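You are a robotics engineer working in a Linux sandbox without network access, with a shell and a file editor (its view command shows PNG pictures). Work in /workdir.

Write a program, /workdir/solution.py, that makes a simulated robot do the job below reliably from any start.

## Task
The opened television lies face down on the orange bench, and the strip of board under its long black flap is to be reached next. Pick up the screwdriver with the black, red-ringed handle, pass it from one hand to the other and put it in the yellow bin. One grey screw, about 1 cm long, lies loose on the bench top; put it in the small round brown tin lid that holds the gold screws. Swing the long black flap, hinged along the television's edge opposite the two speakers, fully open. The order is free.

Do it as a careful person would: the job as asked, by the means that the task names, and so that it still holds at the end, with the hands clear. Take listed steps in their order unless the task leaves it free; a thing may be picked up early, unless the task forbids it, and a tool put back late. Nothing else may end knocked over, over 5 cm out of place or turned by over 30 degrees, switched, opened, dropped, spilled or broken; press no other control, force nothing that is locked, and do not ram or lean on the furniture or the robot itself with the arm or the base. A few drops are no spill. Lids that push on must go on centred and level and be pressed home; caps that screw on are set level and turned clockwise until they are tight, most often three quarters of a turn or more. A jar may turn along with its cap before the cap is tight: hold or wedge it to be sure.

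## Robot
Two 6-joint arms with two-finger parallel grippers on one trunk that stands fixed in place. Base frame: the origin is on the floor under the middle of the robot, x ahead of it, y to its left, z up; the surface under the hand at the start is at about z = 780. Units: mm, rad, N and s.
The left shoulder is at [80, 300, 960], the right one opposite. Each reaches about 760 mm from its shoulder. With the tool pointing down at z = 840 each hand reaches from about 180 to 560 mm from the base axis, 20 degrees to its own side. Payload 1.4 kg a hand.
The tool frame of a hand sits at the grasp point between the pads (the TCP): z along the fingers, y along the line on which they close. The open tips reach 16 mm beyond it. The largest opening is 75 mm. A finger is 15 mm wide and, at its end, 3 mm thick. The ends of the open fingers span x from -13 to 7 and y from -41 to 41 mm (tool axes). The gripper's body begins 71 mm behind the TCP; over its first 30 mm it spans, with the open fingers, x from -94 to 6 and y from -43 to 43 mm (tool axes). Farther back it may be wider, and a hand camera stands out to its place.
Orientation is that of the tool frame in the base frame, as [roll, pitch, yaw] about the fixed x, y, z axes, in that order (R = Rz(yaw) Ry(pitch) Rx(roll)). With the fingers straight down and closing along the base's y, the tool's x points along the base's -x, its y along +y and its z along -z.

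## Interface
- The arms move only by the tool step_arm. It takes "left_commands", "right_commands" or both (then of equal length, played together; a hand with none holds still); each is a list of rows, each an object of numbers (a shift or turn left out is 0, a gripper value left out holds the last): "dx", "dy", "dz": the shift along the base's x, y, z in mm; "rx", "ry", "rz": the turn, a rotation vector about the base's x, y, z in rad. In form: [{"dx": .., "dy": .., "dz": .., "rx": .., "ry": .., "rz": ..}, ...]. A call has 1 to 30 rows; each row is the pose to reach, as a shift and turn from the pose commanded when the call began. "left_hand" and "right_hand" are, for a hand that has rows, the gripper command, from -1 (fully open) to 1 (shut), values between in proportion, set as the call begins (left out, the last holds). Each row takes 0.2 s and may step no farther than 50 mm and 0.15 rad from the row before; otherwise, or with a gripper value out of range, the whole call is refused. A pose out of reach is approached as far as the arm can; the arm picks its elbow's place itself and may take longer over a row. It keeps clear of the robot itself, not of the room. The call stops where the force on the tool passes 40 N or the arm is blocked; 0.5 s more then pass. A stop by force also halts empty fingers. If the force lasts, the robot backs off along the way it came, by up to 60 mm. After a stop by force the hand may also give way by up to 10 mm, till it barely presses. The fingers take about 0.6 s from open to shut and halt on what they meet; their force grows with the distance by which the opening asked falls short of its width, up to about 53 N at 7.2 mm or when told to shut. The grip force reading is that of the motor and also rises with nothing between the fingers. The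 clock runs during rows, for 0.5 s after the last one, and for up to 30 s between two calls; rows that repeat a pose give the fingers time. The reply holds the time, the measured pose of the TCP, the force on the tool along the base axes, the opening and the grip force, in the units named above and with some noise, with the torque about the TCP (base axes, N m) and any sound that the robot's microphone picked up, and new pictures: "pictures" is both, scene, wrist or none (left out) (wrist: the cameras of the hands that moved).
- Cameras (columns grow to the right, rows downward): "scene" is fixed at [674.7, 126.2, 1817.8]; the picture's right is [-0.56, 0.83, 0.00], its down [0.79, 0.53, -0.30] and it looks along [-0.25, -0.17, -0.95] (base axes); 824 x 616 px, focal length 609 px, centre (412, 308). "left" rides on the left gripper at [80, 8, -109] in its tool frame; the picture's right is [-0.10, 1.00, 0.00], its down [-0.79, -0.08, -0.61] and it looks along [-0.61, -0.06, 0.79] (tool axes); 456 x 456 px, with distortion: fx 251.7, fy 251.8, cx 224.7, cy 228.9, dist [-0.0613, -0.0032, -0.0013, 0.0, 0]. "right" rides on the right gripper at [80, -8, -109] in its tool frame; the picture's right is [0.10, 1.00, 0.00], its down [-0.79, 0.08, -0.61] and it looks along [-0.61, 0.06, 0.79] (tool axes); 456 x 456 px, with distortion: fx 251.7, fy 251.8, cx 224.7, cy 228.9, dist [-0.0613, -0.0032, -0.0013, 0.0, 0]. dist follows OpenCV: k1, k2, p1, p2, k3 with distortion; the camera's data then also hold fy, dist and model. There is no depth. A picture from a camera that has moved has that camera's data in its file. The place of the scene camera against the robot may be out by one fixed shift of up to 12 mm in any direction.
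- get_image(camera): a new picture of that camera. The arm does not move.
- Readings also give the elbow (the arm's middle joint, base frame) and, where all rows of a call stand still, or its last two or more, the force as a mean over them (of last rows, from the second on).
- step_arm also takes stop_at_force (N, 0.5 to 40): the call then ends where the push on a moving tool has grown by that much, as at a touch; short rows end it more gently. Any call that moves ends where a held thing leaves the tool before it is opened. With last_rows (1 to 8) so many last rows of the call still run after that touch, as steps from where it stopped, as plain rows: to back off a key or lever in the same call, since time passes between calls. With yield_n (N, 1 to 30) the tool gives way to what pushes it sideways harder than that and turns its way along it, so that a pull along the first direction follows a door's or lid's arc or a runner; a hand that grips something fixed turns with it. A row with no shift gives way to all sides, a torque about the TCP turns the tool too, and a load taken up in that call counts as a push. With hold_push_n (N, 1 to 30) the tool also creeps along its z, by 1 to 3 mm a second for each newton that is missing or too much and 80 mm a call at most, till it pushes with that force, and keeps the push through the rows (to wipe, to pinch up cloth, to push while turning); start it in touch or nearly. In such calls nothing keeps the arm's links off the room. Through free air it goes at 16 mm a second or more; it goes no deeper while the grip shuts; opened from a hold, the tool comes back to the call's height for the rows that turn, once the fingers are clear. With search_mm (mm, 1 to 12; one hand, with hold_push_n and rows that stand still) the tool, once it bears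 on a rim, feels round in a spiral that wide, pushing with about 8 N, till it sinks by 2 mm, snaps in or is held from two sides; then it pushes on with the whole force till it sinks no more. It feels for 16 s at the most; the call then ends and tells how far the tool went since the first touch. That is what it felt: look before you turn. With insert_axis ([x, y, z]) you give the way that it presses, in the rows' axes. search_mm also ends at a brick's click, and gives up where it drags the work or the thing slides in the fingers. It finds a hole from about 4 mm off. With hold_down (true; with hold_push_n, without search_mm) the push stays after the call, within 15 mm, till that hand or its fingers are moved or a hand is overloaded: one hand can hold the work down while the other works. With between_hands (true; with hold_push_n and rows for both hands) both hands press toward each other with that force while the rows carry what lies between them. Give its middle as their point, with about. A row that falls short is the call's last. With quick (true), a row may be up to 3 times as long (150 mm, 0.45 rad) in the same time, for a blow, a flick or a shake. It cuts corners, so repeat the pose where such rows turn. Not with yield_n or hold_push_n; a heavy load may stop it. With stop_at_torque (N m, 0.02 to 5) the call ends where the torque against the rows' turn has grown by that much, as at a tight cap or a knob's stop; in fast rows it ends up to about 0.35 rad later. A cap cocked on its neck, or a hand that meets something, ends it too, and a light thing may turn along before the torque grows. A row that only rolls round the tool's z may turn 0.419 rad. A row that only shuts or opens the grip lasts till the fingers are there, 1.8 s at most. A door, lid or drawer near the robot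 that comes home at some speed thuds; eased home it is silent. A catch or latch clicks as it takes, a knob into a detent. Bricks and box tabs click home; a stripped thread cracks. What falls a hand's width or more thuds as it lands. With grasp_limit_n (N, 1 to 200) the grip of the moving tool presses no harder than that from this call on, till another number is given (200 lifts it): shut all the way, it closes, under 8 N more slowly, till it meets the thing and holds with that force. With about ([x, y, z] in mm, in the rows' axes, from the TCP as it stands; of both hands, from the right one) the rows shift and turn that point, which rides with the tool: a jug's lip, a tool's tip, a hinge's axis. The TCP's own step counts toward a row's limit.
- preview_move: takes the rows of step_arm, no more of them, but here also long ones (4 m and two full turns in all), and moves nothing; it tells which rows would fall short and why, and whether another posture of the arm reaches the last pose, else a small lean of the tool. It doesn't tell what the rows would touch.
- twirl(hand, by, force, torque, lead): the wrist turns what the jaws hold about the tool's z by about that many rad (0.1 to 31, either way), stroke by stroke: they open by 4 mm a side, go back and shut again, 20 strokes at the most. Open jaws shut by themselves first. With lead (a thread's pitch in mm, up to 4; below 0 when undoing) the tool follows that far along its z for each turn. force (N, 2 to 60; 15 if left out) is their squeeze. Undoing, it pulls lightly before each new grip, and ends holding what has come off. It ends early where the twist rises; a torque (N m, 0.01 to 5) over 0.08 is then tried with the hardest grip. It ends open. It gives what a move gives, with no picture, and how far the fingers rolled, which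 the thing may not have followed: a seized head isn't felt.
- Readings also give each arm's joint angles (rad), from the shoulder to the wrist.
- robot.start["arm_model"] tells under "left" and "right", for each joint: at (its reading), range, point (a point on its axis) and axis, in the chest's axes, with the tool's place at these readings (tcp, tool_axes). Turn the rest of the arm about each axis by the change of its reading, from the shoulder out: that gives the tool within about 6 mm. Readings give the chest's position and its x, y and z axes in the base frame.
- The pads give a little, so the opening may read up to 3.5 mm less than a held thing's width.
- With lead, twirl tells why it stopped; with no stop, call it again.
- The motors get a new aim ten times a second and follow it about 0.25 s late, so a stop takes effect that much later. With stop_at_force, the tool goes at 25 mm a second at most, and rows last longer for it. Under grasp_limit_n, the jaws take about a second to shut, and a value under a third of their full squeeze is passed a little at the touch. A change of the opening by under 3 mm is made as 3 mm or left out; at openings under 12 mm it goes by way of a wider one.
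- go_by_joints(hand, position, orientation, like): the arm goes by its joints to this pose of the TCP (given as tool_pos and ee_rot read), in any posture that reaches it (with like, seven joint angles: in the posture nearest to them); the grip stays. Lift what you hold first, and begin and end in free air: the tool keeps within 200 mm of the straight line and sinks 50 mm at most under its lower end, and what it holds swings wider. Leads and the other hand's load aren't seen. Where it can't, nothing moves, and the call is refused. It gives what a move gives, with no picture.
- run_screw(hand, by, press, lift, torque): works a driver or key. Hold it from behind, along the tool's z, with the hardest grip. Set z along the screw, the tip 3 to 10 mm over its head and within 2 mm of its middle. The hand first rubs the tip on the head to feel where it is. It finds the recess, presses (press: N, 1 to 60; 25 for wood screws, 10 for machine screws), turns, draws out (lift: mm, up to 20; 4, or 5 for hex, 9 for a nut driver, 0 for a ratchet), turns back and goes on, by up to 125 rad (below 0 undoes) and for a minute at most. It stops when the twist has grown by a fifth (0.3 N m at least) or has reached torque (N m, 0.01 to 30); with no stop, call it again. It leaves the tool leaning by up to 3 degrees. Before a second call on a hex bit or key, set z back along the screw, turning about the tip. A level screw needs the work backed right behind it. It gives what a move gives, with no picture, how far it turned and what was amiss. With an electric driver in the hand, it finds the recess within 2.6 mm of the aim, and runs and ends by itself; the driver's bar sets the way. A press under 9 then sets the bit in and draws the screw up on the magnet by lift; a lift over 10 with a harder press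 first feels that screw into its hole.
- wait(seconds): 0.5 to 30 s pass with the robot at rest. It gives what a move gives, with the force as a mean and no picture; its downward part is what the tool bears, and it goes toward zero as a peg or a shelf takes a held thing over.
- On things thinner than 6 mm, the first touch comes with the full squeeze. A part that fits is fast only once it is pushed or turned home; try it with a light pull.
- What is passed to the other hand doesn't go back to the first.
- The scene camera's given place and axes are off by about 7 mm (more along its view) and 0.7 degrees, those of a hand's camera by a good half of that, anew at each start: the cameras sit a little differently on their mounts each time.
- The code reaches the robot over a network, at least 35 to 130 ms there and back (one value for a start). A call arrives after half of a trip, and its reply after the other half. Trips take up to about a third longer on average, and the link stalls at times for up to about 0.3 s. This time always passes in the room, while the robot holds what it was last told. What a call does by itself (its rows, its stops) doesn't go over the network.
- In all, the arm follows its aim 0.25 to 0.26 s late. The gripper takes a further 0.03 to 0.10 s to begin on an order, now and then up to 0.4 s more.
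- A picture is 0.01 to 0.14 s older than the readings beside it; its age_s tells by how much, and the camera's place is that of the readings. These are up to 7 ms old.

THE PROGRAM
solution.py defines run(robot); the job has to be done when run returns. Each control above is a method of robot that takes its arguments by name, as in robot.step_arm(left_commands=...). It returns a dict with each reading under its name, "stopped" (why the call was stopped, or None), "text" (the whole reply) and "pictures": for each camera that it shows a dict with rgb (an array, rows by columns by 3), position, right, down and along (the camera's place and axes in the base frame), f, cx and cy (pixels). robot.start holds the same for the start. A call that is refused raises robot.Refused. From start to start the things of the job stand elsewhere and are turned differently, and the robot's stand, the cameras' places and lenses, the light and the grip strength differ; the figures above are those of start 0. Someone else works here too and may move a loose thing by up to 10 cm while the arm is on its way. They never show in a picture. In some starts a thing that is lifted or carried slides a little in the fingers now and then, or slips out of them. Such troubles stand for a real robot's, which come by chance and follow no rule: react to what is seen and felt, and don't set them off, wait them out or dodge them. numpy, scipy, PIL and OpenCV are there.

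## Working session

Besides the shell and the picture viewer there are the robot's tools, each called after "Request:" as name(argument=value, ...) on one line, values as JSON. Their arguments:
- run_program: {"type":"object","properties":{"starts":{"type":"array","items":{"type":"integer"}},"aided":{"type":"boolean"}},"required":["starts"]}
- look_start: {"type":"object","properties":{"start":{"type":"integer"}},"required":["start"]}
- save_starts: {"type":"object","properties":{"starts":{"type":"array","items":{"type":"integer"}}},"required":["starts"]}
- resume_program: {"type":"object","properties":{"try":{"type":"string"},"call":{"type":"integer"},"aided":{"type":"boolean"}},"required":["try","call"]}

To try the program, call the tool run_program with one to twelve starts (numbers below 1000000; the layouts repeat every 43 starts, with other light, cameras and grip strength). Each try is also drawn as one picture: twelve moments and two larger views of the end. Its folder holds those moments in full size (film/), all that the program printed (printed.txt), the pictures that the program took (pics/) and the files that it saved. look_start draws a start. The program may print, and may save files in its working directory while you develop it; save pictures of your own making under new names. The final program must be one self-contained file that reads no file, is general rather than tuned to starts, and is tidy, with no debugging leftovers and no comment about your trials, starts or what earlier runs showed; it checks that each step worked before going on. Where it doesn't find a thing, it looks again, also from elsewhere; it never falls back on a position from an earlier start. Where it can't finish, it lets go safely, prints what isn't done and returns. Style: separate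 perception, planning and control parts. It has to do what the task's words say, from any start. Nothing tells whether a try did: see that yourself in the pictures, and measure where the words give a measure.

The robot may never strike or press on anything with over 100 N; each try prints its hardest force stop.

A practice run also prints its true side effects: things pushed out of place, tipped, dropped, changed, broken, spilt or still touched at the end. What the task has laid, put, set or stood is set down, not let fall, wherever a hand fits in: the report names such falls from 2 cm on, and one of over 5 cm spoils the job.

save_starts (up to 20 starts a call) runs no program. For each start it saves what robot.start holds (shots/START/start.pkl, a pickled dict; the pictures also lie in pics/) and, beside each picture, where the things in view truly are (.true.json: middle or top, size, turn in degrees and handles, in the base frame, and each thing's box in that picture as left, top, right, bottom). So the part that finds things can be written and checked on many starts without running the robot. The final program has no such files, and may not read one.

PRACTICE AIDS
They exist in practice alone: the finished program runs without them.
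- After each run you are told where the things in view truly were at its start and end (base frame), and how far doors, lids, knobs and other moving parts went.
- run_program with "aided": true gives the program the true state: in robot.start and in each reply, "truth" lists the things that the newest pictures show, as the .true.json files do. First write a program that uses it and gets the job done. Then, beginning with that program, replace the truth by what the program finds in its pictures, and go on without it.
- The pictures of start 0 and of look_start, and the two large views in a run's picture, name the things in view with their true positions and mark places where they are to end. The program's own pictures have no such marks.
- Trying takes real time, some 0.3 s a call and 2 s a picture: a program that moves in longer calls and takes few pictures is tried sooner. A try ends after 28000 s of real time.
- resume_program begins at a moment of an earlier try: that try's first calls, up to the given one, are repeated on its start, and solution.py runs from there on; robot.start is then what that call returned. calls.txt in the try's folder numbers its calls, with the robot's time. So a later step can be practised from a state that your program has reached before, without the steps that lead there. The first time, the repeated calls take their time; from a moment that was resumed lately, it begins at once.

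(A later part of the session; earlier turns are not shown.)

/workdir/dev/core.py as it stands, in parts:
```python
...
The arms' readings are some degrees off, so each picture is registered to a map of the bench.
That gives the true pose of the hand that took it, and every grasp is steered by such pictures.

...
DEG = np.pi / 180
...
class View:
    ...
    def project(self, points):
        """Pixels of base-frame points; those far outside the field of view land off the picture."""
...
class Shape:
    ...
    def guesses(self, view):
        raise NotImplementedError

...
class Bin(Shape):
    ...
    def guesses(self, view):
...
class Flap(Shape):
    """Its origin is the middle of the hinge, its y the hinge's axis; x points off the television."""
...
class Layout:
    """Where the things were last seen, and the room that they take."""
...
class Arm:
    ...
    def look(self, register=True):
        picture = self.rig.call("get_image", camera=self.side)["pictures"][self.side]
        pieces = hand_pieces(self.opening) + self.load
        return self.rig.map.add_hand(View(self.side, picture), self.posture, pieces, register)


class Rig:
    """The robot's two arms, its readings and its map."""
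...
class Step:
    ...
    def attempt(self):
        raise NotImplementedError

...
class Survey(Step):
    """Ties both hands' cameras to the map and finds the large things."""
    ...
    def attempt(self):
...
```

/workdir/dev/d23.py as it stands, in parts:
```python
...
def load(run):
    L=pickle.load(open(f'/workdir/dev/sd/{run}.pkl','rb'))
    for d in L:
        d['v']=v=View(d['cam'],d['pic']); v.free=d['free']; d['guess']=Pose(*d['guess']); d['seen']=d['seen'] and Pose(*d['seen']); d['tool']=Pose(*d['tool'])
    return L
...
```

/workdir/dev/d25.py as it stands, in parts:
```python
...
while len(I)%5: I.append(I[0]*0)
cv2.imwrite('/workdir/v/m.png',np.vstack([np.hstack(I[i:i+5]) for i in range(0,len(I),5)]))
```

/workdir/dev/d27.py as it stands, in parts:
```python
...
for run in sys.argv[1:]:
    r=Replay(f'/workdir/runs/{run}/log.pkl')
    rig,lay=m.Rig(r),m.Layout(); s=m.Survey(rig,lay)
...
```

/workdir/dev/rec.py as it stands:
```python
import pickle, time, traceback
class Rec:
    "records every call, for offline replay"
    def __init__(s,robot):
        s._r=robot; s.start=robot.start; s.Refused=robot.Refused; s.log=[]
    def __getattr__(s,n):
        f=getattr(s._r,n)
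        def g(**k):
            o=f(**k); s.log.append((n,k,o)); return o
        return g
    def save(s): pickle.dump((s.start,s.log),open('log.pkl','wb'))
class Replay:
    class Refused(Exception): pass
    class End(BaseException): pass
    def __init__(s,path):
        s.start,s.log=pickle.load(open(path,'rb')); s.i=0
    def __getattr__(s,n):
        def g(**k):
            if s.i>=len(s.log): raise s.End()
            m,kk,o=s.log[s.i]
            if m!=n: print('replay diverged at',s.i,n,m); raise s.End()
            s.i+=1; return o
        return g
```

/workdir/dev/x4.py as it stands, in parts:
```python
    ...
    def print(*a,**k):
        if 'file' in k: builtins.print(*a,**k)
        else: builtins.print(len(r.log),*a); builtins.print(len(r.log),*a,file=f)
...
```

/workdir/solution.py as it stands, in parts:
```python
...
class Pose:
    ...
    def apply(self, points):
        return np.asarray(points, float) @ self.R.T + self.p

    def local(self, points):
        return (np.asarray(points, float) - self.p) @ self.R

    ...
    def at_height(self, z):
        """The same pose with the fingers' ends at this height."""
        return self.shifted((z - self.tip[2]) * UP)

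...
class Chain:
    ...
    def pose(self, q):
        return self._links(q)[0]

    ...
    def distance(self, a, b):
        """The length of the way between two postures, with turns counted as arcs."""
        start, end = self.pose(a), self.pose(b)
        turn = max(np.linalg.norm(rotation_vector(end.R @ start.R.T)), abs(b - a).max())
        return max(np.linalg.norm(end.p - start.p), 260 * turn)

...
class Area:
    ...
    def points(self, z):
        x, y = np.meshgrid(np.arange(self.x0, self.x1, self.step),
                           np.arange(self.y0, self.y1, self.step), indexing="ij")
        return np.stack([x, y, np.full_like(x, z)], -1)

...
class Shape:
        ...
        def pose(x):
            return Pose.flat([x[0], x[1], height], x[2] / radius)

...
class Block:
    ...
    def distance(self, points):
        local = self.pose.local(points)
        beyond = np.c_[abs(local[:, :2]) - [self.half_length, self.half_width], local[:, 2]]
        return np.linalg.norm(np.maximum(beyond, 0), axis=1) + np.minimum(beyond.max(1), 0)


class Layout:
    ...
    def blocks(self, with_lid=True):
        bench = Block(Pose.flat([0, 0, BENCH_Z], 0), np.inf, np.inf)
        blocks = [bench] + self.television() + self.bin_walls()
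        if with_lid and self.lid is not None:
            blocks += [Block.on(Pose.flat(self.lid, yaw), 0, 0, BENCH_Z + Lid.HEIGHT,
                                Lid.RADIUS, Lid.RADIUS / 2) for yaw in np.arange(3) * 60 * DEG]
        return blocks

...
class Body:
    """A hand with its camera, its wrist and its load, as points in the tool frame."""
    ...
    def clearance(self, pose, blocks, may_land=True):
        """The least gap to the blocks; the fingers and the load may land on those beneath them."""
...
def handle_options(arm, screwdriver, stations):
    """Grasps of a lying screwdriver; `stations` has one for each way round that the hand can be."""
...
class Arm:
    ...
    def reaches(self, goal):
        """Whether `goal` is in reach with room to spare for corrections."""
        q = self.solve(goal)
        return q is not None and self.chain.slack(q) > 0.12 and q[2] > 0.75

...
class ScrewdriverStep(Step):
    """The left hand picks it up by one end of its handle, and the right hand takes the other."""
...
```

```bash
cd /workdir; for s in 62 71; do echo == $s; grep -v "held back\|  seen\|arc\|level\|  at \| in \[" runs/022_start$s/notes.txt | cut -c1-210; done
```

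```text
== 62
0 scenario [['right', 'screw', '1', '1.0'], ['left', 'sd', '1', '1.0']]
25 layout [650.8 308.9 804. ] [ 504.8 -338.3  780. ] [ 561.9 -161.3  781. ] [ 0.6  0.  -0.1  0.9 -0.2  1.1] [-1.   0.2  0.1  2.6 -0.1  2.8]
42 specks [461. -38. 785.] s0.182 v6 b1.00 0.200; [ 412. -373.  783.] s0.024 v2 b1.00 0.009; [ 415. -410.  781.] s0.043 v3 b1.00 0.004; [394. -82. 780.] s0.033 v4 b1.00 0.003;
42 grasp [461.6 -37.7 781.1] [ 0.1  0.1 -1. ] -146.84281777484526 27.632316039655898
47 aim [459.3 -38.8 831. ] [461.3 -37.8 785. ] 0.212
49 aim [460.6 -38.  804. ] [462.1 -37.8 785. ] 0.217
56 in tool [ 0.8  0.  13.3] lowest 781.3684251602261
58 opening 4.3
59 DROP ['right', 'screw', '1', '1.0'] [464.5 -36.9 804.6]
61 Halted: the held thing left the tool
66 grey in lid 0.098
68 grey in lid 0.118
70 grey in lid 0.085
87 specks [487. -26. 783.] s0.123 v6 b1.00 0.074; [420.  16. 785.] s0.046 v5 b1.00 0.051; [ 413. -408.  789.] s0.058 v1 b1.00 0.011; [ 360. -280.  784.] s0.008 v3 b1.00 0.008;
97 specks [487. -26. 783.] s0.115 v9 b1.00 0.069; [420.  16. 785.] s0.048 v5 b1.00 0.053; [ 414. -408.  785.] s0.058 v1 b1.00 0.013; [666. -76. 783.] s0.016 v5 b0.87 0.009;
97 grasp [487.6 -26.2 782.2] [ 0.3  0.2 -0.9] -147.35450999245873 23.97177842630128
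102 aim [487.2 -26.3 832.7] [485.2 -27.5 785. ] 0.188
104 aim [485.3 -26.8 804.7] [484.8 -28.3 785. ] 0.187
110 in tool [ 1.2 -0.3 14.1] lowest 781.3919736998603
112 opening 0.0
113 Trouble: the fingers shut beside the screw
117 grey in lid 0.098
119 grey in lid 0.119
121 grey in lid 0.088
138 specks [ 548. -546.  784.] s0.073 v3 b1.00 0.068; [494. -23. 782.] s0.155 v4 b1.00 0.041; [ 415. -409.  779.] s0.039 v4 b1.00 0.004; [ 362. -279.  781.] s0.030 v3 b1.00 0.003;
147 specks [ 548. -544.  784.] s0.064 v4 b1.00 0.060; [494. -23. 782.] s0.152 v4 b1.00 0.041; [ 622. -530.  783.] s0.031 v2 b1.00 0.011; [650. -81. 782.] s0.059 v2 b0.80 0.007;
147 grasp [ 547.8 -544.   783.9] [ 0.4 -0.1 -0.9] -172.9662508937475 35.74211395882158
152 aim [ 546.9 -544.6  832.4] [ 543.5 -550.6  785. ] 0.14
154 aim [ 543.  -550.6  805.7] [ 540.7 -553.   785. ] 0.166
162 in tool [ 1.7  1.2 15.5] lowest 780.8412010287376
164 opening 0.0
165 Trouble: the fingers shut beside the screw
169 grey in lid 0.115
171 grey in lid 0.122
173 grey in lid 0.075
190 specks [492. -23. 783.] s0.120 v5 b1.00 0.072; [ 542. -544.  788.] s0.106 v2 b1.00 0.035; [ 415. -409.  779.] s0.045 v3 b1.00 0.004; [393. -81. 780.] s0.032 v4 b1.00 0.003;
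199 specks [493. -23. 783.] s0.121 v5 b1.00 0.072; [630. -90. 786.] s0.021 v9 b0.51 0.005; [ 625. -539.  780.] s0.046 v3 b1.00 0.005; [ 415. -408.  780.] s0.044 v3 b1.00 0.004;
199 grasp [493.5 -22.7 782.2] [ 0.3  0.2 -0.9] -147.38587626575273 21.23691002175473
205 aim [492.3 -22.8 831.9] [491.2 -23.6 785. ] 0.157
207 aim [492.  -25.  805.1] [490.  -24.8 785. ] 0.155
214 in tool [-0.   0.3 14.2] lowest 781.054508693104
216 opening 1.1
218 release [ 559.1 -159.4  791.2] [ 0.3  0.1 -0.9] -164.2670964129207 808.0
221 lid [ 556.7 -161.3  781. ] 0.7482399 1.1
223 lid [ 556.7 -161.3  781. ] 0.7046001 1.1
228 at [-0.1 -0.3  0. ]
232 grey in lid 0.242
237 sd [488.2 116.3 808.5] -151.14159174411563 grasp [474.8 109.4 803.1] [ 0.1  0.2 -1. ] -152.02203875991358
248   clasp [-16.   -0.4  13.2] 17.4
249 DROP ['left', 'sd', '1', '1.0'] [475.7 108.8 829.4]
251 Halted: the held thing left the tool
258 sd [486.9 116.5 808.5] -152.29620811504782 grasp [473.3 110.  803.1] [ 0.1  0.2 -1. ] -153.1766551308458
269   clasp [-15.3   0.9  13. ] 17.3
271   inspect 17.3 [-15.3   0.   13. ] (array([-14.6,  -0.5,  12.6]), array([56.5,  2.2, -9.5]), (array([1, 2, 3]), array([0.4, 0.2, 0.4]), 2.9))
271 handover [498.5  74.5 844.7] [ 0.2 -0.8 -0.6] [ 0.4  0.7 -0.5] 844.6983788381574
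274   inspect 17.3 [-14.6  -0.5  12.6] (array([-14.4,  -1.8,  12.5]), array([56.4,  2.6, -9.9]), (array([1, 2, 3]), array([0.8, 0.5, 0. ]), 1.8))
278   offered [511.7  79.4 847.1] (array([-0.5,  3.2, -1. ]), array([-57.3,   0.3,   1.2]), (array([0, 1, 2, 3]), array([3. , 1.8, 0.5, 0.4]), 4.6))
280   offered [511.7  79.4 847.1] (array([-0.7,  4.9,  1.7]), array([-57.3,   0.1,  -0.4]), (array([1, 2, 3]), array([0.2, 0.5, 0.2]), 5.7))
282   offered [511.7  79.4 847.1] (array([-0.7,  5.2,  2.2]), array([-57.3,  -0.3,  -0.8]), (array([1, 2, 3]), array([0.4, 0.8, 0.3]), 6.7))
283   clasp [-63.7   2.5  32.1] 14.4
288   inspect 14.4 [-63.7   0.   32.1] (array([-62.8,   1.9,  31.8]), array([ 51.8,  -1.1, -24.5]), (array([0, 1, 2, 3]), array([4.5, 0.8, 0.3, 0.1]), 3.3))
289 release [ 502.4 -337.7  785.8] [ 0.1 -0.4 -0.9] 99.43515936526339 10.316375099283945
293   inspect 14.4 [-62.8   1.9  31.8] (array([-60.4,   2.5,  35.7]), array([ 49.9,  -1.6, -28. ]), (array([1, 2, 3]), array([0.5, 0.2, 0.1]), 8.1))
295 bin [ 502.9 -336.7  780. ] -79.46840096824039 [ 503.1 -338.6  780. ] -79.1590364272648 0.6636178 0.5795901
295 release [ 502.8 -340.8  786.2] [ 0.1 -0.5 -0.9] 99.25986637839381 9.727029541334547
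306 set down [ 1.5  0.4 -0.7] [ 516.7 -401.5  798. ]
309 lies [ 70.   -1.5   9.4 -59.    0.5   9.8]
315 flap [650.8 308.9 804. ] [649.  312.9 804. ] -> [646.6 311.9 804. ] 4.907666504262697 0.45997277 0.5729166
363 flap seen 183 0.0
364 Done.
== 71
0 scenario [['right', 'screw', '3', '0.5'], ['left', 'sd', '3', '0.9']]
25 layout [651.7 259.9 804. ] [ 442.2 -322.2  780. ] [ 553.6 -285.6  781. ] [ 0.5  0.1 -0.3  1.1  0.  -0.3] [-0.  -0.   0.4  2.3  2.2  3. ]
42 specks [ 400. -119.  789.] s0.047 v4 b1.00 0.044; [ 561. -404.  786.] s0.017 v2 b1.00 0.011; [ 361. -329.  782.] s0.021 v2 b1.00 0.003; [ 393. -130.  780.] s0.031 v4 b1.00 0.003;
51 specks [ 401. -119.  789.] s0.047 v4 b1.00 0.044; [ 580. -450.  781.] s0.047 v3 b1.00 0.005; [ 393. -130.  780.] s0.031 v4 b1.00 0.003; [ 566. -408.  781.] s0.046 v2 b1.00 0.003;
51 grasp [ 400.9 -119.   780. ] [ 0.  0. -1.] -152.02477397274325 27.516212616309197
56 aim [ 403.2 -117.6  832.7] [ 401.9 -117.6  785. ] 0.078
58 aim [ 401.6 -118.   802.6] [ 401.9 -117.6  785. ] 0.091
66 in tool [-0.5  0.4 12.9] lowest 781.8458949902835
68 opening 4.4
70 release [ 551.1 -285.9  791.2] [ 0.1  0.3 -0.9] -103.34360371150996 868.0
72 DROP ['right', 'screw', '3', '0.5'] [ 476.9 -201.8  865.7]
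74 Halted: the held thing left the tool
78 grey in lid 0.164
80 grey in lid 0.095
82 grey in lid 0.139
99 specks [ 479. -212.  784.] s0.127 v2 b1.00 0.071; [ 578. -449.  783.] s0.046 v2 b1.00 0.017; [ 393. -131.  780.] s0.029 v6 b1.00 0.003; [ 568. -408.  778.] s0.040 v2 b1.00 0.002;
108 specks [ 479. -212.  784.] s0.128 v2 b1.00 0.072; [ 578. -448.  783.] s0.046 v2 b1.00 0.016; [ 393. -131.  780.] s0.029 v6 b1.00 0.003; [ 374. -208.  782.] s0.010 v3 b1.00 0.003;
108 grasp [ 478.8 -212.   783.9] [ 0.1 -0.4 -0.9] -96.74650722861416 14.104149170271064
113 aim [ 482.3 -209.2  839.6] [ 478.6 -211.8  785. ] 0.108
115 aim [ 479.1 -211.8  807.5] [ 479.8 -211.8  785. ] 0.123
122 in tool [-0.2  1.2 16.7] lowest 781.4765960102582
124 opening 0.0
125 Trouble: the fingers shut beside the screw
129 grey in lid 0.15
131 grey in lid 0.088
133 grey in lid 0.122
150 specks [ 479. -214.  785.] s0.137 v5 b1.00 0.075; [ 394. -130.  779.] s0.031 v3 b1.00 0.003; [351. -64. 778.] s0.027 v3 b1.00 0.003; [ 415. -448.  777.] s0.036 v2 b1.00 0.002;
150 grasp [ 478.7 -214.5  783.9] [ 0.  -0.4 -0.9] -112.07349004070886 9.908864790702701
155 aim [ 480.7 -212.6  836.3] [ 479.3 -214.3  785. ] 0.131
157 aim [ 479.5 -214.4  805.9] [ 478.9 -214.7  785. ] 0.134
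163 in tool [ 0.3  0.7 17. ] lowest 781.568622866676
165 opening 0.0
166 Trouble: the fingers shut beside the screw
170 grey in lid 0.164
172 grey in lid 0.075
174 grey in lid 0.128
191 specks [ 413. -456.  787.] s0.046 v1 b1.00 0.010; [ 481. -220.  782.] s0.114 v2 b1.00 0.009; [ 393. -130.  780.] s0.033 v4 b1.00 0.003; [ 374. -208.  782.] s0.012 v3 b1.00 0.003;
200 specks [ 481. -220.  782.] s0.114 v2 b1.00 0.009; [ 412. -454.  789.] s0.046 v1 b1.00 0.009; [ 565. -407.  782.] s0.031 v3 b1.00 0.008; [ 581. -450.  781.] s0.047 v3 b1.00 0.005;
200 grasp [ 480.7 -219.5  783.9] [ 0.  -0.4 -0.9] -60.547905504477455 4.1433379030267545
205 aim [ 482.3 -218.   833.9] [ 480.5 -219.7  785. ] 0.147
207 aim [ 480.9 -219.   805.7] [ 480.9 -219.3  785. ] 0.151
214 in tool [-0.7  0.1 16.7] lowest 781.4642188592537
216 opening 0.0
217 Trouble: the fingers shut beside the screw
221 grey in lid 0.16
223 grey in lid 0.098
225 grey in lid 0.114
242 specks [ 492. -216.  784.] s0.111 v2 b1.00 0.062; [ 362. -330.  784.] s0.013 v2 b1.00 0.007; [ 581. -451.  780.] s0.049 v2 b1.00 0.003; [ 393. -131.  780.] s0.028 v6 b1.00 0.003;
251 specks [ 492. -216.  784.] s0.111 v2 b1.00 0.062; [ 362. -330.  784.] s0.013 v2 b1.00 0.007; [ 581. -451.  780.] s0.049 v2 b1.00 0.003; [ 393. -131.  780.] s0.028 v6 b1.00 0.003;
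251 grasp [ 491.5 -216.   783.9] [ 0.  -0.4 -0.9] -60.365733439775966 6.925355945809197
256 aim [ 493.9 -213.8  834.7] [ 492.1 -216.2  785. ] 0.127
258 aim [ 493.3 -215.9  806.3] [ 491.7 -216.2  785. ] 0.147
266 in tool [-0.1  0.5 16.4] lowest 781.0113362308845
268 opening 1.3
270 release [ 551.1 -285.9  791.2] [ 0.1  0.3 -0.9] -103.34360371150996 868.0
274 lid [ 550.5 -286.4  781. ] 0.77675927 1.3
276 lid [ 551.1 -286.9  781. ] 0.69520056 1.3
282 at [ 0.3 -0.1  1.4]
286 grey in lid 0.331
291 sd [487.5  67.4 808.4] -151.18311568289647 grasp [475.   60.5 802.2] [ 0.2  0.1 -1. ] -151.18311568289647
303   clasp [-16.5   0.9  14.1] 17.2
305   inspect 17.2 [-16.5   0.   14.1] (array([-15.1,  -0.5,  13.8]), array([ 54.8,  -0.4, -16.6]), (array([1, 2, 3]), array([0.1, 0.2, 0.2]), 3.2))
305 handover [499.6  25.2 843.8] [ 0.3 -0.8 -0.5] [ 0.4  0.7 -0.5] 843.7857428244567
307 Halted: stopped in row 14 (left hand): the held thing left the tool; the commanded pose is now the measured one
314 sd [520.3  30.7 808.8] -157.17841560214032 grasp [506.2  23.8 805.3] [ 0.2 -0.2 -1. ] -155.8812469785089
324   clasp [-17.1  -1.   14.2] 17.9
326   inspect 17.9 [-17.1  -0.   14.2] (array([-16.8,  -0.6,  13.3]), array([57.1,  0.1, -4.3]), (array([1, 2, 3]), array([0.4, 0.4, 0.1]), 1.2))
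326 handover [496.8  27.2 845.3] [ 0.1 -0.8 -0.6] [ 0.4  0.7 -0.5] 845.3057247431536
329   inspect 17.9 [-16.8  -0.6  13.3] (array([-17. ,  -1.5,  12.6]), array([57.2,  0.5, -3.4]), (array([1, 2, 3]), array([0.8, 0.5, 0. ]), 2.1))
333   offered [513.   31.3 844.4] (array([-0.9,  1.5, -0.6]), array([-57.3,  -0.1,  -0.3]), (array([0, 1, 2, 3]), array([1.2, 1.2, 0.3, 0.3]), 2.3))
335   offered [513.   31.3 844.4] (array([-1.2,  2.1,  1.4]), array([-57.3,  -0.4,  -1.8]), (array([0, 1, 2, 3]), array([0.5, 0.9, 0.5, 0.1]), 3.6))
337   offered [513.   31.3 844.4] (array([-1.3,  1.9,  1.8]), array([-57.3,  -0.4,  -2.2]), (array([1, 2, 3]), array([0.3, 1. , 0.4]), 4.1))
338   clasp [-63.6   0.4  30.9] 13.8
343   inspect 13.8 [-63.6   0.   30.9] (array([-62.8,   1.2,  30.7]), array([ 52.5,  -0.5, -23.1]), (array([0, 1, 3]), array([1.2, 0.7, 0.1]), 1.9))
344 release [ 438.8 -322.3  785.6] [-0.  -0.4 -0.9] 89.19375766031217 10.344741011478893
348   inspect 13.5 [-62.8   1.2  30.7] (array([-60.9,   3.1,  33.6]), array([ 51.3,  -1.8, -25.5]), (array([1, 2, 3]), array([0.2, 1.6, 0.6]), 6.6))
350 bin [ 439.4 -321.2  780. ] -90.28235645246966 [ 439.3 -322.9  780. ] -89.90330290915524 0.5857359 0.5708998
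350 release [ 438.2 -325.   785.9] [-0.  -0.4 -0.9] 88.27164828309822 10.092608385606093
359 set down [ 1.5 -2.1  0.8] [ 440.4 -389.4  798.5]
362 lies [ 70.3  -3.2   9.4 -58.5   2.6   9.7]
368 flap [651.7 259.9 804. ] [648.7 265.3 804. ] -> [644.9 265.3 804. ] 4.338473017886131 0.6036302 0.77083325
411 flap seen 183 1.290444
412 Done.
```

```bash
cd /workdir; grep -h " opening" runs/01[589]*/notes.txt runs/02*/notes.txt | awk '{print $3}' | tr '\n' ' '; cat > dev/logpic.py <<'EOF'
"logpic.py run:call,call,... ... [-c x0,y0,w,h,scale,cols]: the pictures of those calls (1-based numbers as in the notes)"
import sys,pickle,cv2,numpy as np
A=sys.argv[1:]; x0,y0,w,h,k,cols=0,0,456,456,.8,4
if '-c' in A: x0,y0,w,h,k,cols=map(float,A[-1].split(',')); A=A[:-2]
x0,y0,w,h,cols=map(int,(x0,y0,w,h,cols)); I=[]
for a in A:
    run,cs=a.split(':'); s,log=pickle.load(open(f'/workdir/runs/{run}/log.pkl','rb'))
    for c in map(int,cs.split(',')):
        while log[c-1][0]!='get_image': c+=1
        n,kw,o=log[c-1]; im=np.ascontiguousarray(o['pictures'][kw['camera']]['rgb'][:,:,::-1])
        if kw['camera']=='scene': im=cv2.resize(im[:,104:720],(456,456),interpolation=cv2.INTER_AREA)
        im=cv2.resize(im[y0:y0+h,x0:x0+w],None,fx=k,fy=k,interpolation=cv2.INTER_CUBIC if k>1 else cv2.INTER_AREA)
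        cv2.putText(im,f"{run.split('start')[1]}:{c} {kw['camera']}",(3,14),0,.5,(255,255,255)); I.append(im)
cols=min(cols,len(I))
while len(I)%cols: I.append(I[0]*0)
cv2.imwrite('/workdir/v/m.png',np.vstack([np.hstack(I[i:i+cols]) for i in range(0,len(I),cols)])); print(len(I))
EOF
python3 dev/logpic.py 022_start62:49,57,104,111,154,163,207,215 022_start71:58,67,115,123,157,164,207,215,258,267,274 -c 170,150,110,110,3,5
```

```text
4.6 4.6 4.5 4.4 4.4 4.2 4.6 4.5 4.4 4.9 4.3 4.4 4.4 4.4 4.4 4.4 4.3 4.4 4.2 4.5 4.4 4.3 0.0 0.0 1.1 4.4 0.0 0.0 0.0 1.3 20grep: runs/01[589]*/notes.txt: No such file or directory
```

View /workdir/v/m.png

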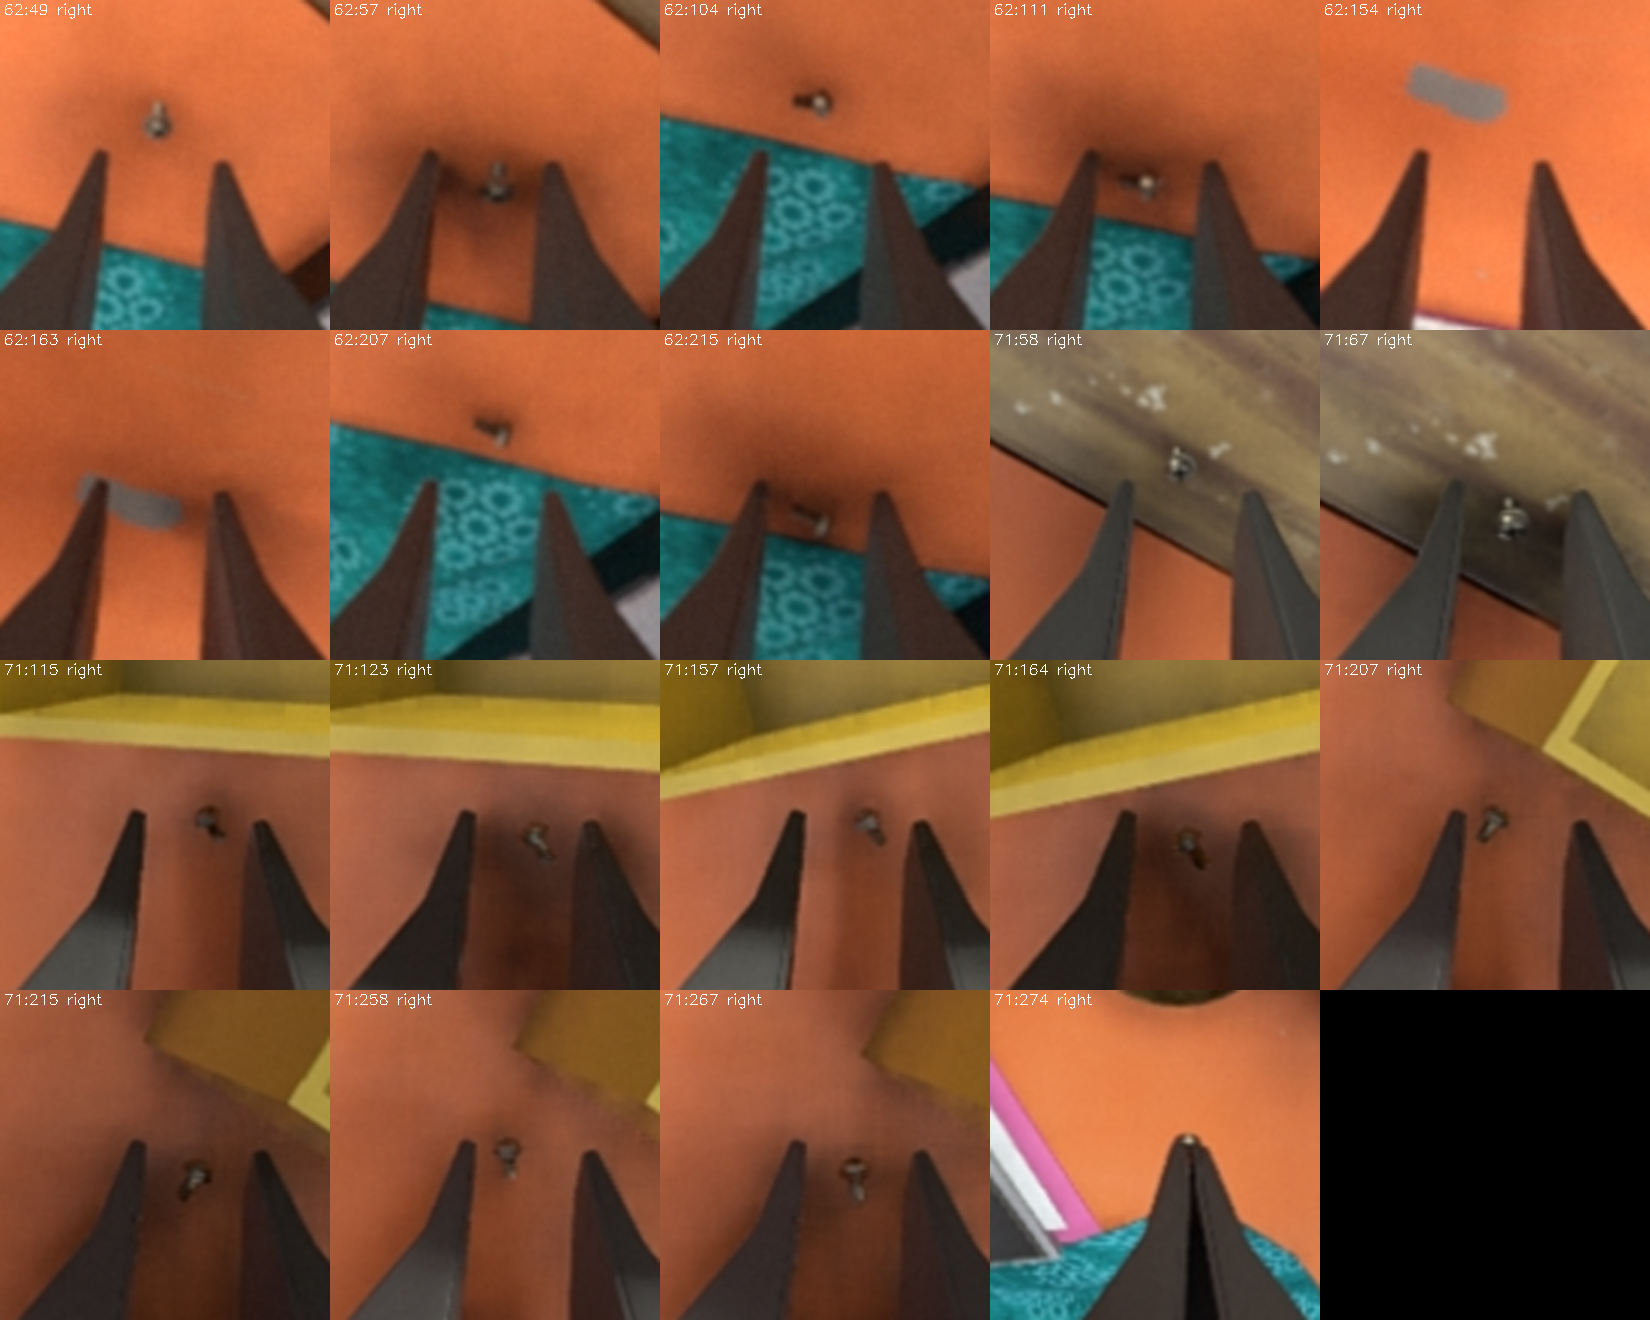

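```bash
cd /workdir; python3 - <<'EOF'
import pickle,numpy as np
np.set_printoptions(precision=1,suppress=True,linewidth=200,legacy='1.25')
for run,cs in (('022_start62',(58,112,216)),('022_start71',(68,124,165,216,268)),('022_start50',())):
    s,log=pickle.load(open(f'runs/{run}/log.pkl','rb'))
    for c in cs:
        print(run,c,[ (o['right_tool_pos'][2],o['right_opening'],round(o['right_contact_force'][2])) for n,k,o in log[c-6:c+1] if n=='step_arm'], log[c-1][2]['right_finger_force'])
EOF
grep -v "held back\|  seen\|arc\|level\|  at \| in \[" runs/022_start50/notes.txt | sed -n 8,24p | cut -c1-170
```

```text
022_start62 58 [(803.2, 20.1, 2), (800.6, 20.1, 3), (800.4, 20.1, 3), (800.3, 20.1, 4), (800.3, 4.3, 2), (822.4, 4.3, -1)] 56.3
022_start62 112 [(806.3, 20.0, 2), (803.3, 20.0, 2), (803.3, 20.0, 2), (803.1, 20.0, 3), (806.8, 0.0, 3), (805.5, 20.0, 3)] 43.2
022_start62 216 [(803.6, 20.0, 1), (803.2, 20.0, 3), (803.1, 20.0, 3), (803.0, 20.0, 3), (803.5, 1.1, 3), (824.6, 1.1, -2)] 55.9
022_start71 68 [(796.9, 20.3, 2), (796.1, 20.3, 2), (795.9, 20.3, 5), (795.8, 20.3, 5), (795.7, 4.4, 4), (815.3, 4.4, -2)] 57.6
022_start71 124 [(799.7, 20.0, 2), (798.6, 20.0, 2), (797.9, 20.0, 3), (797.7, 20.0, 3), (797.8, 0.0, 4), (797.9, 20.0, 4)] 43.6
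022_start71 165 [(799.2, 20.0, 2), (797.2, 20.0, 1), (796.8, 20.0, 2), (796.7, 20.0, 2), (796.8, 0.0, 2), (796.6, 20.0, 2)] 43.3
022_start71 216 [(798.6, 20.0, 2), (796.6, 20.0, 2), (796.5, 20.0, 3), (796.3, 20.0, 3), (796.3, 0.0, 2), (796.2, 20.0, 4)] 43.7
022_start71 268 [(797.4, 20.0, 2), (796.5, 20.0, 2), (796.4, 20.0, 4), (796.2, 20.0, 5), (797.1, 1.3, 4), (817.7, 1.3, -2)] 56.6
57 opening 4.2
59 release [ 500.1 -218.8  790.1] [ 0.2  0.  -1. ] -169.53766927649272 808.0
60 DROP ['right', 'screw', '2', '0.6'] [ 468.6 -213.   806.1]
62 Halted: the held thing left the tool
67 grey in lid 0.118
69 grey in lid 0.106
71 grey in lid 0.132
88 specks [ 456. -215.  784.] s0.138 v4 b1.00 0.129; [ 693. -402.  788.] s0.018 v2 b0.70 0.007; [ 380. -198.  782.] s0.016 v5 b1.00 0.004; [ 397. -119.  780.] s0.035 v6 b
88 grasp [ 456.5 -215.   782.2] [ 0.3 -0.  -0.9] 177.1286244173226 7.980645933186768
93 aim [ 456.8 -214.9  834.6] [ 454.5 -216.   785. ] 0.176
95 aim [ 455.4 -215.8  804.1] [ 454.1 -216.4  785. ] 0.172
103 in tool [-0.4  0.3 13.4] lowest 780.1673363937284
105 opening 4.5
107 release [ 499.4 -218.8  790.1] [ 0.2  0.  -1. ] -169.52136711382616 808.0
110 lid [ 498.6 -218.8  781. ] 0.6073023 4.2
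112 lid [ 499.4 -218.8  781. ] 0.59366727 4.2
118 at [ 0.3  0.1 -1.4]
```

```bash
cd /workdir; grep -v "held back\|arc\|level\| in \[" runs/022_start51/notes.txt | sed -n '/DROP/,$p' | head -24 | cut -c1-170; echo; grep -v "held back\|arc\|level\| in \[" runs/022_start49/notes.txt | sed -n '/ sd \[/,$p' | head -34| cut -c1-170; python3 dev/logpic.py 022_start51:120,122,125,127 022_start49:88,92,170,173 -c 0,0,456,456,.9,4
```

```text
114 DROP ['right', 'sd', '2', '0.25'] [ 476.7 -128.8  914.6]
116 Halted: the held thing left the tool
121 lies [-324.4  143.     9.4 -391.6   33.     9.7]
121 sd [ 503.  -120.9  789.4] 167.35965120052245 grasp [ 434.7 -105.3  789.1] [-0.1  0.5 -0.9] 172.39801997381997
124   seen [ 502.9 -120.4  788.5] 167.55515542301094 0.5189351543212696
126   seen [ 502.8 -120.5  789.6] 167.46552696861917 -0.09705032965764761
132   at [-1.1  0.   2.5]
133   clasp [-70.4  -0.8   5.4] 12.0
134 Trouble: the fingers missed the screwdriver's handle
140 lies [-327.3  144.9    9.3 -392.7   33.7    9.9]
140 sd [ 503.8 -117.1  789.3] 168.3513224020098 grasp [ 435.3 -102.7  789.2] [ 0.   0.5 -0.9] 170.85609112354638
143   seen [ 503.9 -116.9  788.9] 168.89251743276787 0.27549519203140954
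145   seen [ 503.9 -116.9  789.5] 168.9603892992122 -0.2504056264691763
150   at [-1.  -0.5  2.3]
151   clasp [-70.8  -0.8  11.4] 12.4
152 Trouble: the fingers missed the screwdriver's handle
158 lies [-329.8  146.6    9.3 -391.3   33.2    9.9]
158 sd [ 504.8 -113.9  789.3] 170.29850946727703 grasp [ 435.8 -101.8  789.2] [-0.   0.5 -0.9] 172.80327818881366
161   seen [ 504.8 -113.8  789.2] 170.34118750985706 0.17675670978821145
163   seen [ 504.7 -113.8  789.5] 170.27479253435308 -0.10944942855882739
169   at [0.5 0.4 1.8]
170   clasp [-69.4  -1.3  10.6] 12.8
171 Trouble: the fingers missed the screwdriver's handle
177 lies [-334.   148.3    9.4 -391.5   32.8    9.7]

93 sd [486.7  66.6 808.4] -151.19788646940842 grasp [425.5  33.5 803.1] [ 0.   0.1 -1. ] 28.36523368881687
96   seen [486.   67.1 805.3] -150.05189054525172 -0.10947059061588227
98   seen [485.4  67.2 803.6] -149.958333619548 0.722918961392277
104   at [ 1.4 -0.8  2.2]
105   clasp [68.7 -1.  19.4] 13.6
107   inspect 13.6 [68.7 -0.  19.4] (array([71.9, -3.4, 19.5]), array([-57. ,   2.6,  -5.2]), (array([0, 1, 2]), array([0.6, 0.3, 0.3]), 6.9))
126 Trouble: the screwdriver had to be turned round
131 sd [482.3  21.4 808.5] -149.18675515673345 grasp [469.3  12.7 804.1] [ 0.2 -0.1 -1. ] -148.3163704817535
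134   seen [482.3  21.5 807.3] -148.8801640433226 0.3057778704376798
136   seen [482.3  21.6 807.8] -148.89281519207364 -0.1363430234556069
141   at [-0.1  0.2  0.3]
142   clasp [-15.9  -0.2  13.2] 17.7
144   inspect 17.7 [-15.9  -0.   13.2] (array([-14.9,  -0.3,  12.6]), array([57. , -1.2, -5.8]), (array([1, 2, 3]), array([0.2, 0.3, 0.5]), 2.4))
144 handover [495.1  -0.7 844.7] [ 0.1 -0.8 -0.6] [ 0.4  0.7 -0.5] 844.7412233207737
147   inspect 17.7 [-14.9  -0.3  12.6] (array([-15.2,  -1.2,  11.5]), array([57.1, -0.8, -4.2]), (array([1, 2, 3]), array([0.6, 0.4, 0. ]), 2.9))
151   offered [509.9   3.8 848.1] (array([-0.9,  2.5, -4.2]), array([-57.3,  -1.5,   0.2]), (array([0, 1, 2, 3]), array([1.7, 1.8, 0.1, 0.2]), 6.5))
153   offered [509.9   3.8 848.1] (array([-1.1,  4.2, -2.5]), array([-57.2,  -2.1,  -1.2]), (array([1, 2, 3]), array([0.4, 0.5, 0.2]), 5.5))
155   offered [509.9   3.8 848.1] (array([-1.1,  4.3, -1.7]), array([-57.2,  -2.1,  -1.6]), (array([1, 2, 3]), array([0.4, 0.6, 0.2]), 5.2))
156   clasp [-64.2   3.3  33. ] 14.3
161   inspect 14.3 [-64.2   0.   33. ] (array([-63.4,   4.3,  32.4]), array([ 51.4,  -2.5, -25.2]), (array([0, 1, 2, 3]), array([2.5, 1.1, 0.6, 0.2]), 6.7))
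162 release [ 436.7 -318.3  785.9] [-0.  -0.4 -0.9] 86.65426119104625 9.9831035695508
164 DROP ['right', 'sd', '2', '0.75'] [ 441.4 -235.2  910. ]
166 Halted: the held thing left the tool
175 lies [-109.2  -59.6    9.7  -18.8   32.3    9.1]
175 sd [ 379.5 -212.3  789.7] -45.36173417909585 grasp [ 410.5 -244.6  788.3] [ 0.1 -0.6 -0.8] 148.3504360131054
178 Trouble: the screwdriver is not where it was seen
186 lies [ -30.7   17.7    9.5 -135.9  -56.8    9.5]
186 sd [ 455.4 -291.1  789.5] 124.44691561727801 grasp [ 415.9 -234.8  787.5] [ 0.  -0.6 -0.8] 135.6171450503568
189 Trouble: the screwdriver is not where it was seen
203 lies [ -32.7   19.4    9.5 -120.2  -75.4    9.5]
203 sd [ 457.  -288.7  789.5] 136.43736940124293 grasp [ 407.9 -240.9  786.4] [ 0.5 -0.1 -0.9] 129.55566566976847
206 Trouble: the screwdriver is not where it was seen
214 lies [-107.4  -59.2    9.7  -18.7   34.4    9.1]
214 sd [ 378.9 -212.8  789.7] -44.200773127540955 grasp [ 411.9 -243.7  786.3] [ 0.4 -0.1 -0.9] 130.41770651657427
8
```

View /workdir/v/m.png

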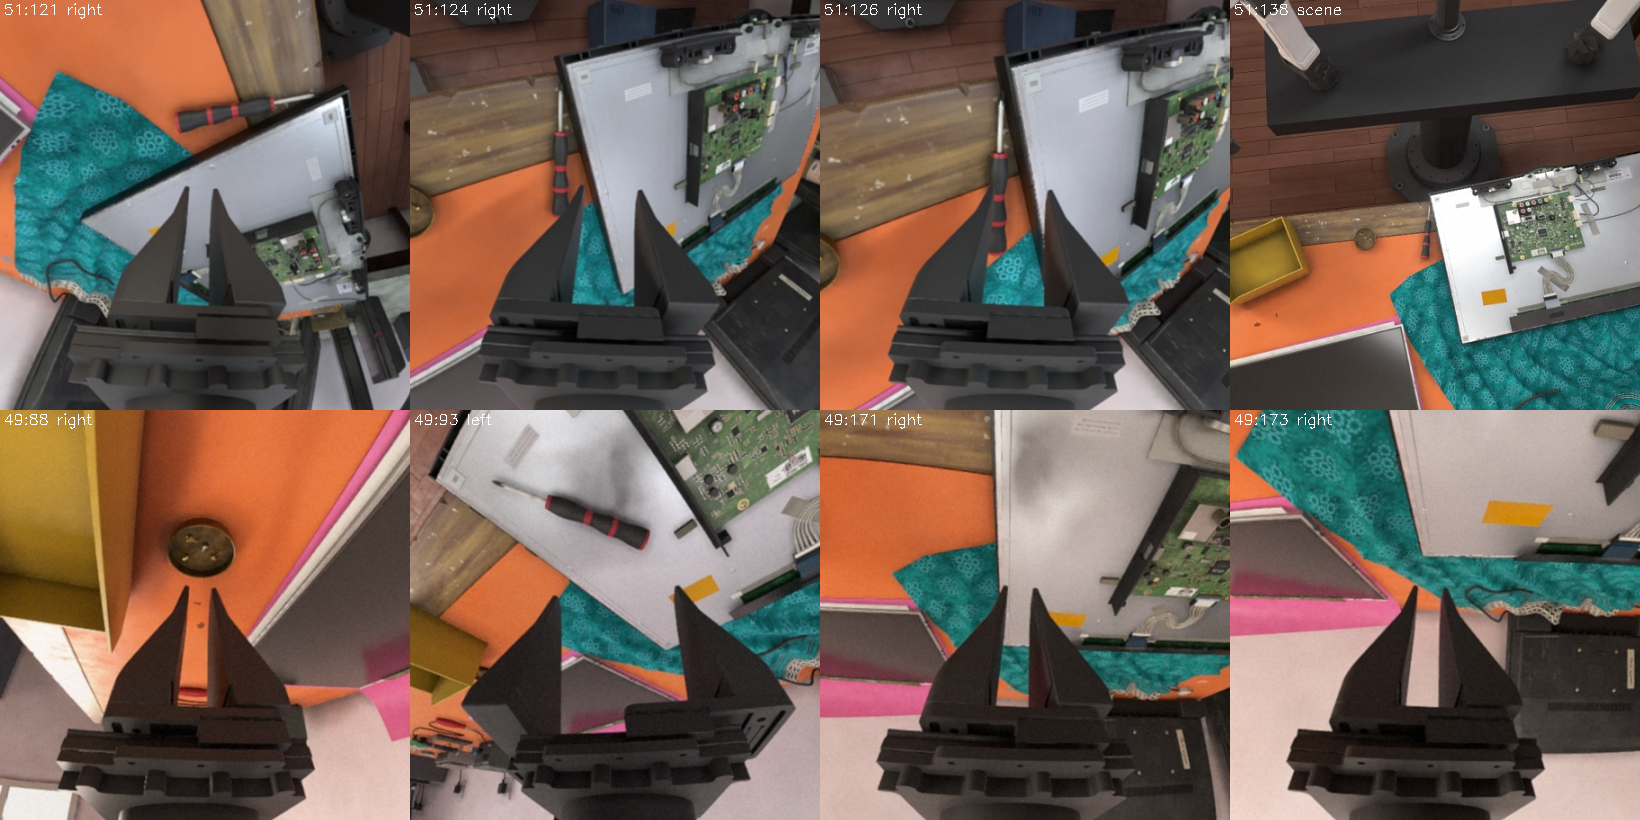

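```bash
cd /workdir; cat > dev/d29.py <<'EOF'
"clearance of the screwdriver grasp options in a run"
import sys,pickle,types; sys.path.insert(0,'/workdir/dev')
from rec import Replay
import numpy as np
np.set_printoptions(precision=0,suppress=True,linewidth=200,legacy='1.25')
for run in sys.argv[1:]:
    src=open(f'/workdir/runs/{run}/solution.py').read().split("\nimport sys")[0]
    m=types.ModuleType('old'); sys.modules['old']=m; exec(src,m.__dict__); m.note=lambda *a:None; m.print=lambda *a,**k:None
    r=Replay(f'/workdir/runs/{run}/log.pkl')
    def pick(s,arm,pose):
        lay=s.layout; b=m.Body(s.OPENING); print(run,'sd in flap frame',lay.flap.local(pose.p),(pose.yaw-lay.flap.yaw)/m.DEG)
        out=[]
        for c,p in m.handle_options(arm,pose,{1:s.BUTT}):
            g=b.clearance(p,lay.blocks()); out.append((c+max(18-g,0)**2/40+100*max(2-g,0),c,g,p))
        out.sort(key=lambda o:o[0])
        for t,c,g,p in out[:3]+[min(out,key=lambda o:o[1])]:
            G=[b.clearance(p,[k]) for k in lay.blocks()[:4]]; k=lay.blocks()[int(np.argmin(G))]; d=k.distance(p.apply(b.points))-b.doubt
            if k.pose.p[2]<p.apply(b.points)[:,2].min()+3: d[~b.upper]=99
            print(f'  {t:.1f} {c:.1f}',np.array(G),(p.R[:,2]*57),b.points[d.argmin()],arm.reaches(p),arm.reaches(p.at_height(m.SAFE_Z)))
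        raise r.End()
    m.ScrewdriverStep.pick=pick
    try: m.run(r)
    except r.End: pass
EOF
python3 dev/d29.py 022_start49 022_start51 021_start45
```

```text
022_start49 sd in flap frame [-172. -154.    4.] -157.05083997956137
  382.3 7.2 [44. 25. -2. 74.] [  4.  33. -46.] [-6. 20. 16.] False False
  411.9 6.0 [45. 26. -2. 84.] [ -0.  31. -48.] [-6. 20. 16.] False False
  440.4 5.1 [43. 24. -2. 94.] [ -5.  29. -49.] [-6. 20. 16.] False False
  1275.0 0.4 [ 49.  30. -11.  95.] [  0.   0. -57.] [-21.  22.   2.] True False
022_start51 sd in flap frame [-185. -179.    4.] -155.9598423433269
  1.7 1.1 [49. 30. 13. 83.] [ -0.  11. -56.] [-30.  25.  -8.] False False
  1.8 1.6 [48. 29. 16. 84.] [ -3.  15. -55.] [-26.  23.  -3.] False False
  1.9 1.5 [45. 26. 14. 84.] [ -7.  13. -55.] [-30.  25.  -8.] False False
  5.0 0.5 [49. 30.  5. 82.] [  0.   0. -57.] [-35.  26. -13.] False False
021_start45 sd in flap frame [-183. -180.    4.] -155.68465857629334
  1.6 1.0 [49. 30. 13. 85.] [ -1.  11. -56.] [-30.  25.  -8.] False False
  1.7 1.6 [47. 28. 16. 86.] [ -3.  15. -55.] [-26.  23.  -3.] False False
  1.7 1.4 [45. 26. 14. 86.] [ -7.  13. -55.] [-30.  25.  -8.] False False
  4.8 0.4 [49. 30.  5. 84.] [  0.   0. -57.] [-35.  26. -13.] True False
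```

```bash
cd /workdir; grep -h "layout\| flap \[" runs/022_start*/notes.txt | cut -c1-120; cat > dev/d30.py <<'EOF'
import sys,pickle,types; sys.path.insert(0,'/workdir/dev')
from rec import Replay
import numpy as np
np.set_printoptions(precision=0,suppress=True,linewidth=200,legacy='1.25')
import core as m
from core import *
m.note=lambda *a:None
run=sys.argv[1]
r=Replay(f'/workdir/runs/{run}/log.pkl'); rig,lay=Rig(r),Layout(); s=Survey(rig,lay); 
al=Flap.aligned
def aligned(view,pose):
    out=al(view,pose); print('in',pose.p,pose.yaw/DEG,'out',out.p, 'guess',[(g.p,g.yaw/DEG) for g in Flap().guesses(view)]); im=view.rgb[:,:,::-1].copy()
    for P,c in ((pose,(0,0,255)),(out,(0,255,0))):
        cv2.polylines(im,[cv2.convexHull(view.project(P.apply(Flap().corners)).astype(np.int32))],True,c)
        cv2.polylines(im,[view.project(P.apply([[-280,-273,-5],[-20,-273,-5]])).astype(np.int32)],False,c)
    cv2.imwrite('/workdir/v/m.png',cv2.resize(im,None,fx=1.6,fy=1.6)); return out
Flap.aligned=staticmethod(aligned)
s.attempt()
EOF
python3 dev/d30.py 022_start49
```

```text
25 layout [647.5 266.  804. ] [ 446.5 -430.5  780. ] [ 569.9 -218.2  781. ] [-1.7  0.1 -0.3  2.5 -4.   1.6] [ 0.8 -0.4  
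159 flap [647.5 266.  804. ] [642.9 266.3 804. ] -> [641.5 266.  804. ] 5.831219073515842 0.6363442 0.7916667
28 layout [642.1 237.2 804. ] [ 438.6 -350.5  780. ] [ 550.6 -365.1  781. ] [ 0.7  1.2  1.  -1.8 -4.1  1.6] [-1.5  0.2  
252 flap [642.1 237.2 804. ] [648.4 264.5 804. ] -> [644.9 264.2 804. ] 4.404067376048808 0.5405122 0.46875
24 layout [643.1 279.2 804. ] [ 487.1 -399.5  780. ] [ 504.4 -223.3  781. ] [-0.9  0.3 -0.4  3.9  1.1 -0.2] [ 0.4 -0.4  
207 flap [643.1 279.2 804. ] [640.2 281.3 804. ] -> [638.1 281.1 804. ] 6.403763960528416 0.5386164 0.5104166
24 layout [674.8 209.4 804. ] [ 458.9 -414.5  780. ] [ 446.9 -249.4  781. ] [ 0.3  0.  -0.4 -3.3 -0.9 -1. ] [ 0.4  0.2 -
242 flap [674.8 209.4 804. ] [669.2 214.6 804. ] -> [665.9 214.7 804. ] 4.553689989589398 0.6193664 0.81249994
25 layout [650.8 308.9 804. ] [ 504.8 -338.3  780. ] [ 561.9 -161.3  781. ] [ 0.6  0.  -0.1  0.9 -0.2  1.1] [-1.   0.2  
315 flap [650.8 308.9 804. ] [649.  312.9 804. ] -> [646.6 311.9 804. ] 4.907666504262697 0.45997277 0.5729166
25 layout [651.7 259.9 804. ] [ 442.2 -322.2  780. ] [ 553.6 -285.6  781. ] [ 0.5  0.1 -0.3  1.1  0.  -0.3] [-0.  -0.   
368 flap [651.7 259.9 804. ] [648.7 265.3 804. ] -> [644.9 265.3 804. ] 4.338473017886131 0.6036302 0.77083325
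in [642. 234. 804.] 5.852953510152966 out [642. 237. 804.] guess [(array([639., 233., 804.]), 6.0)]
```

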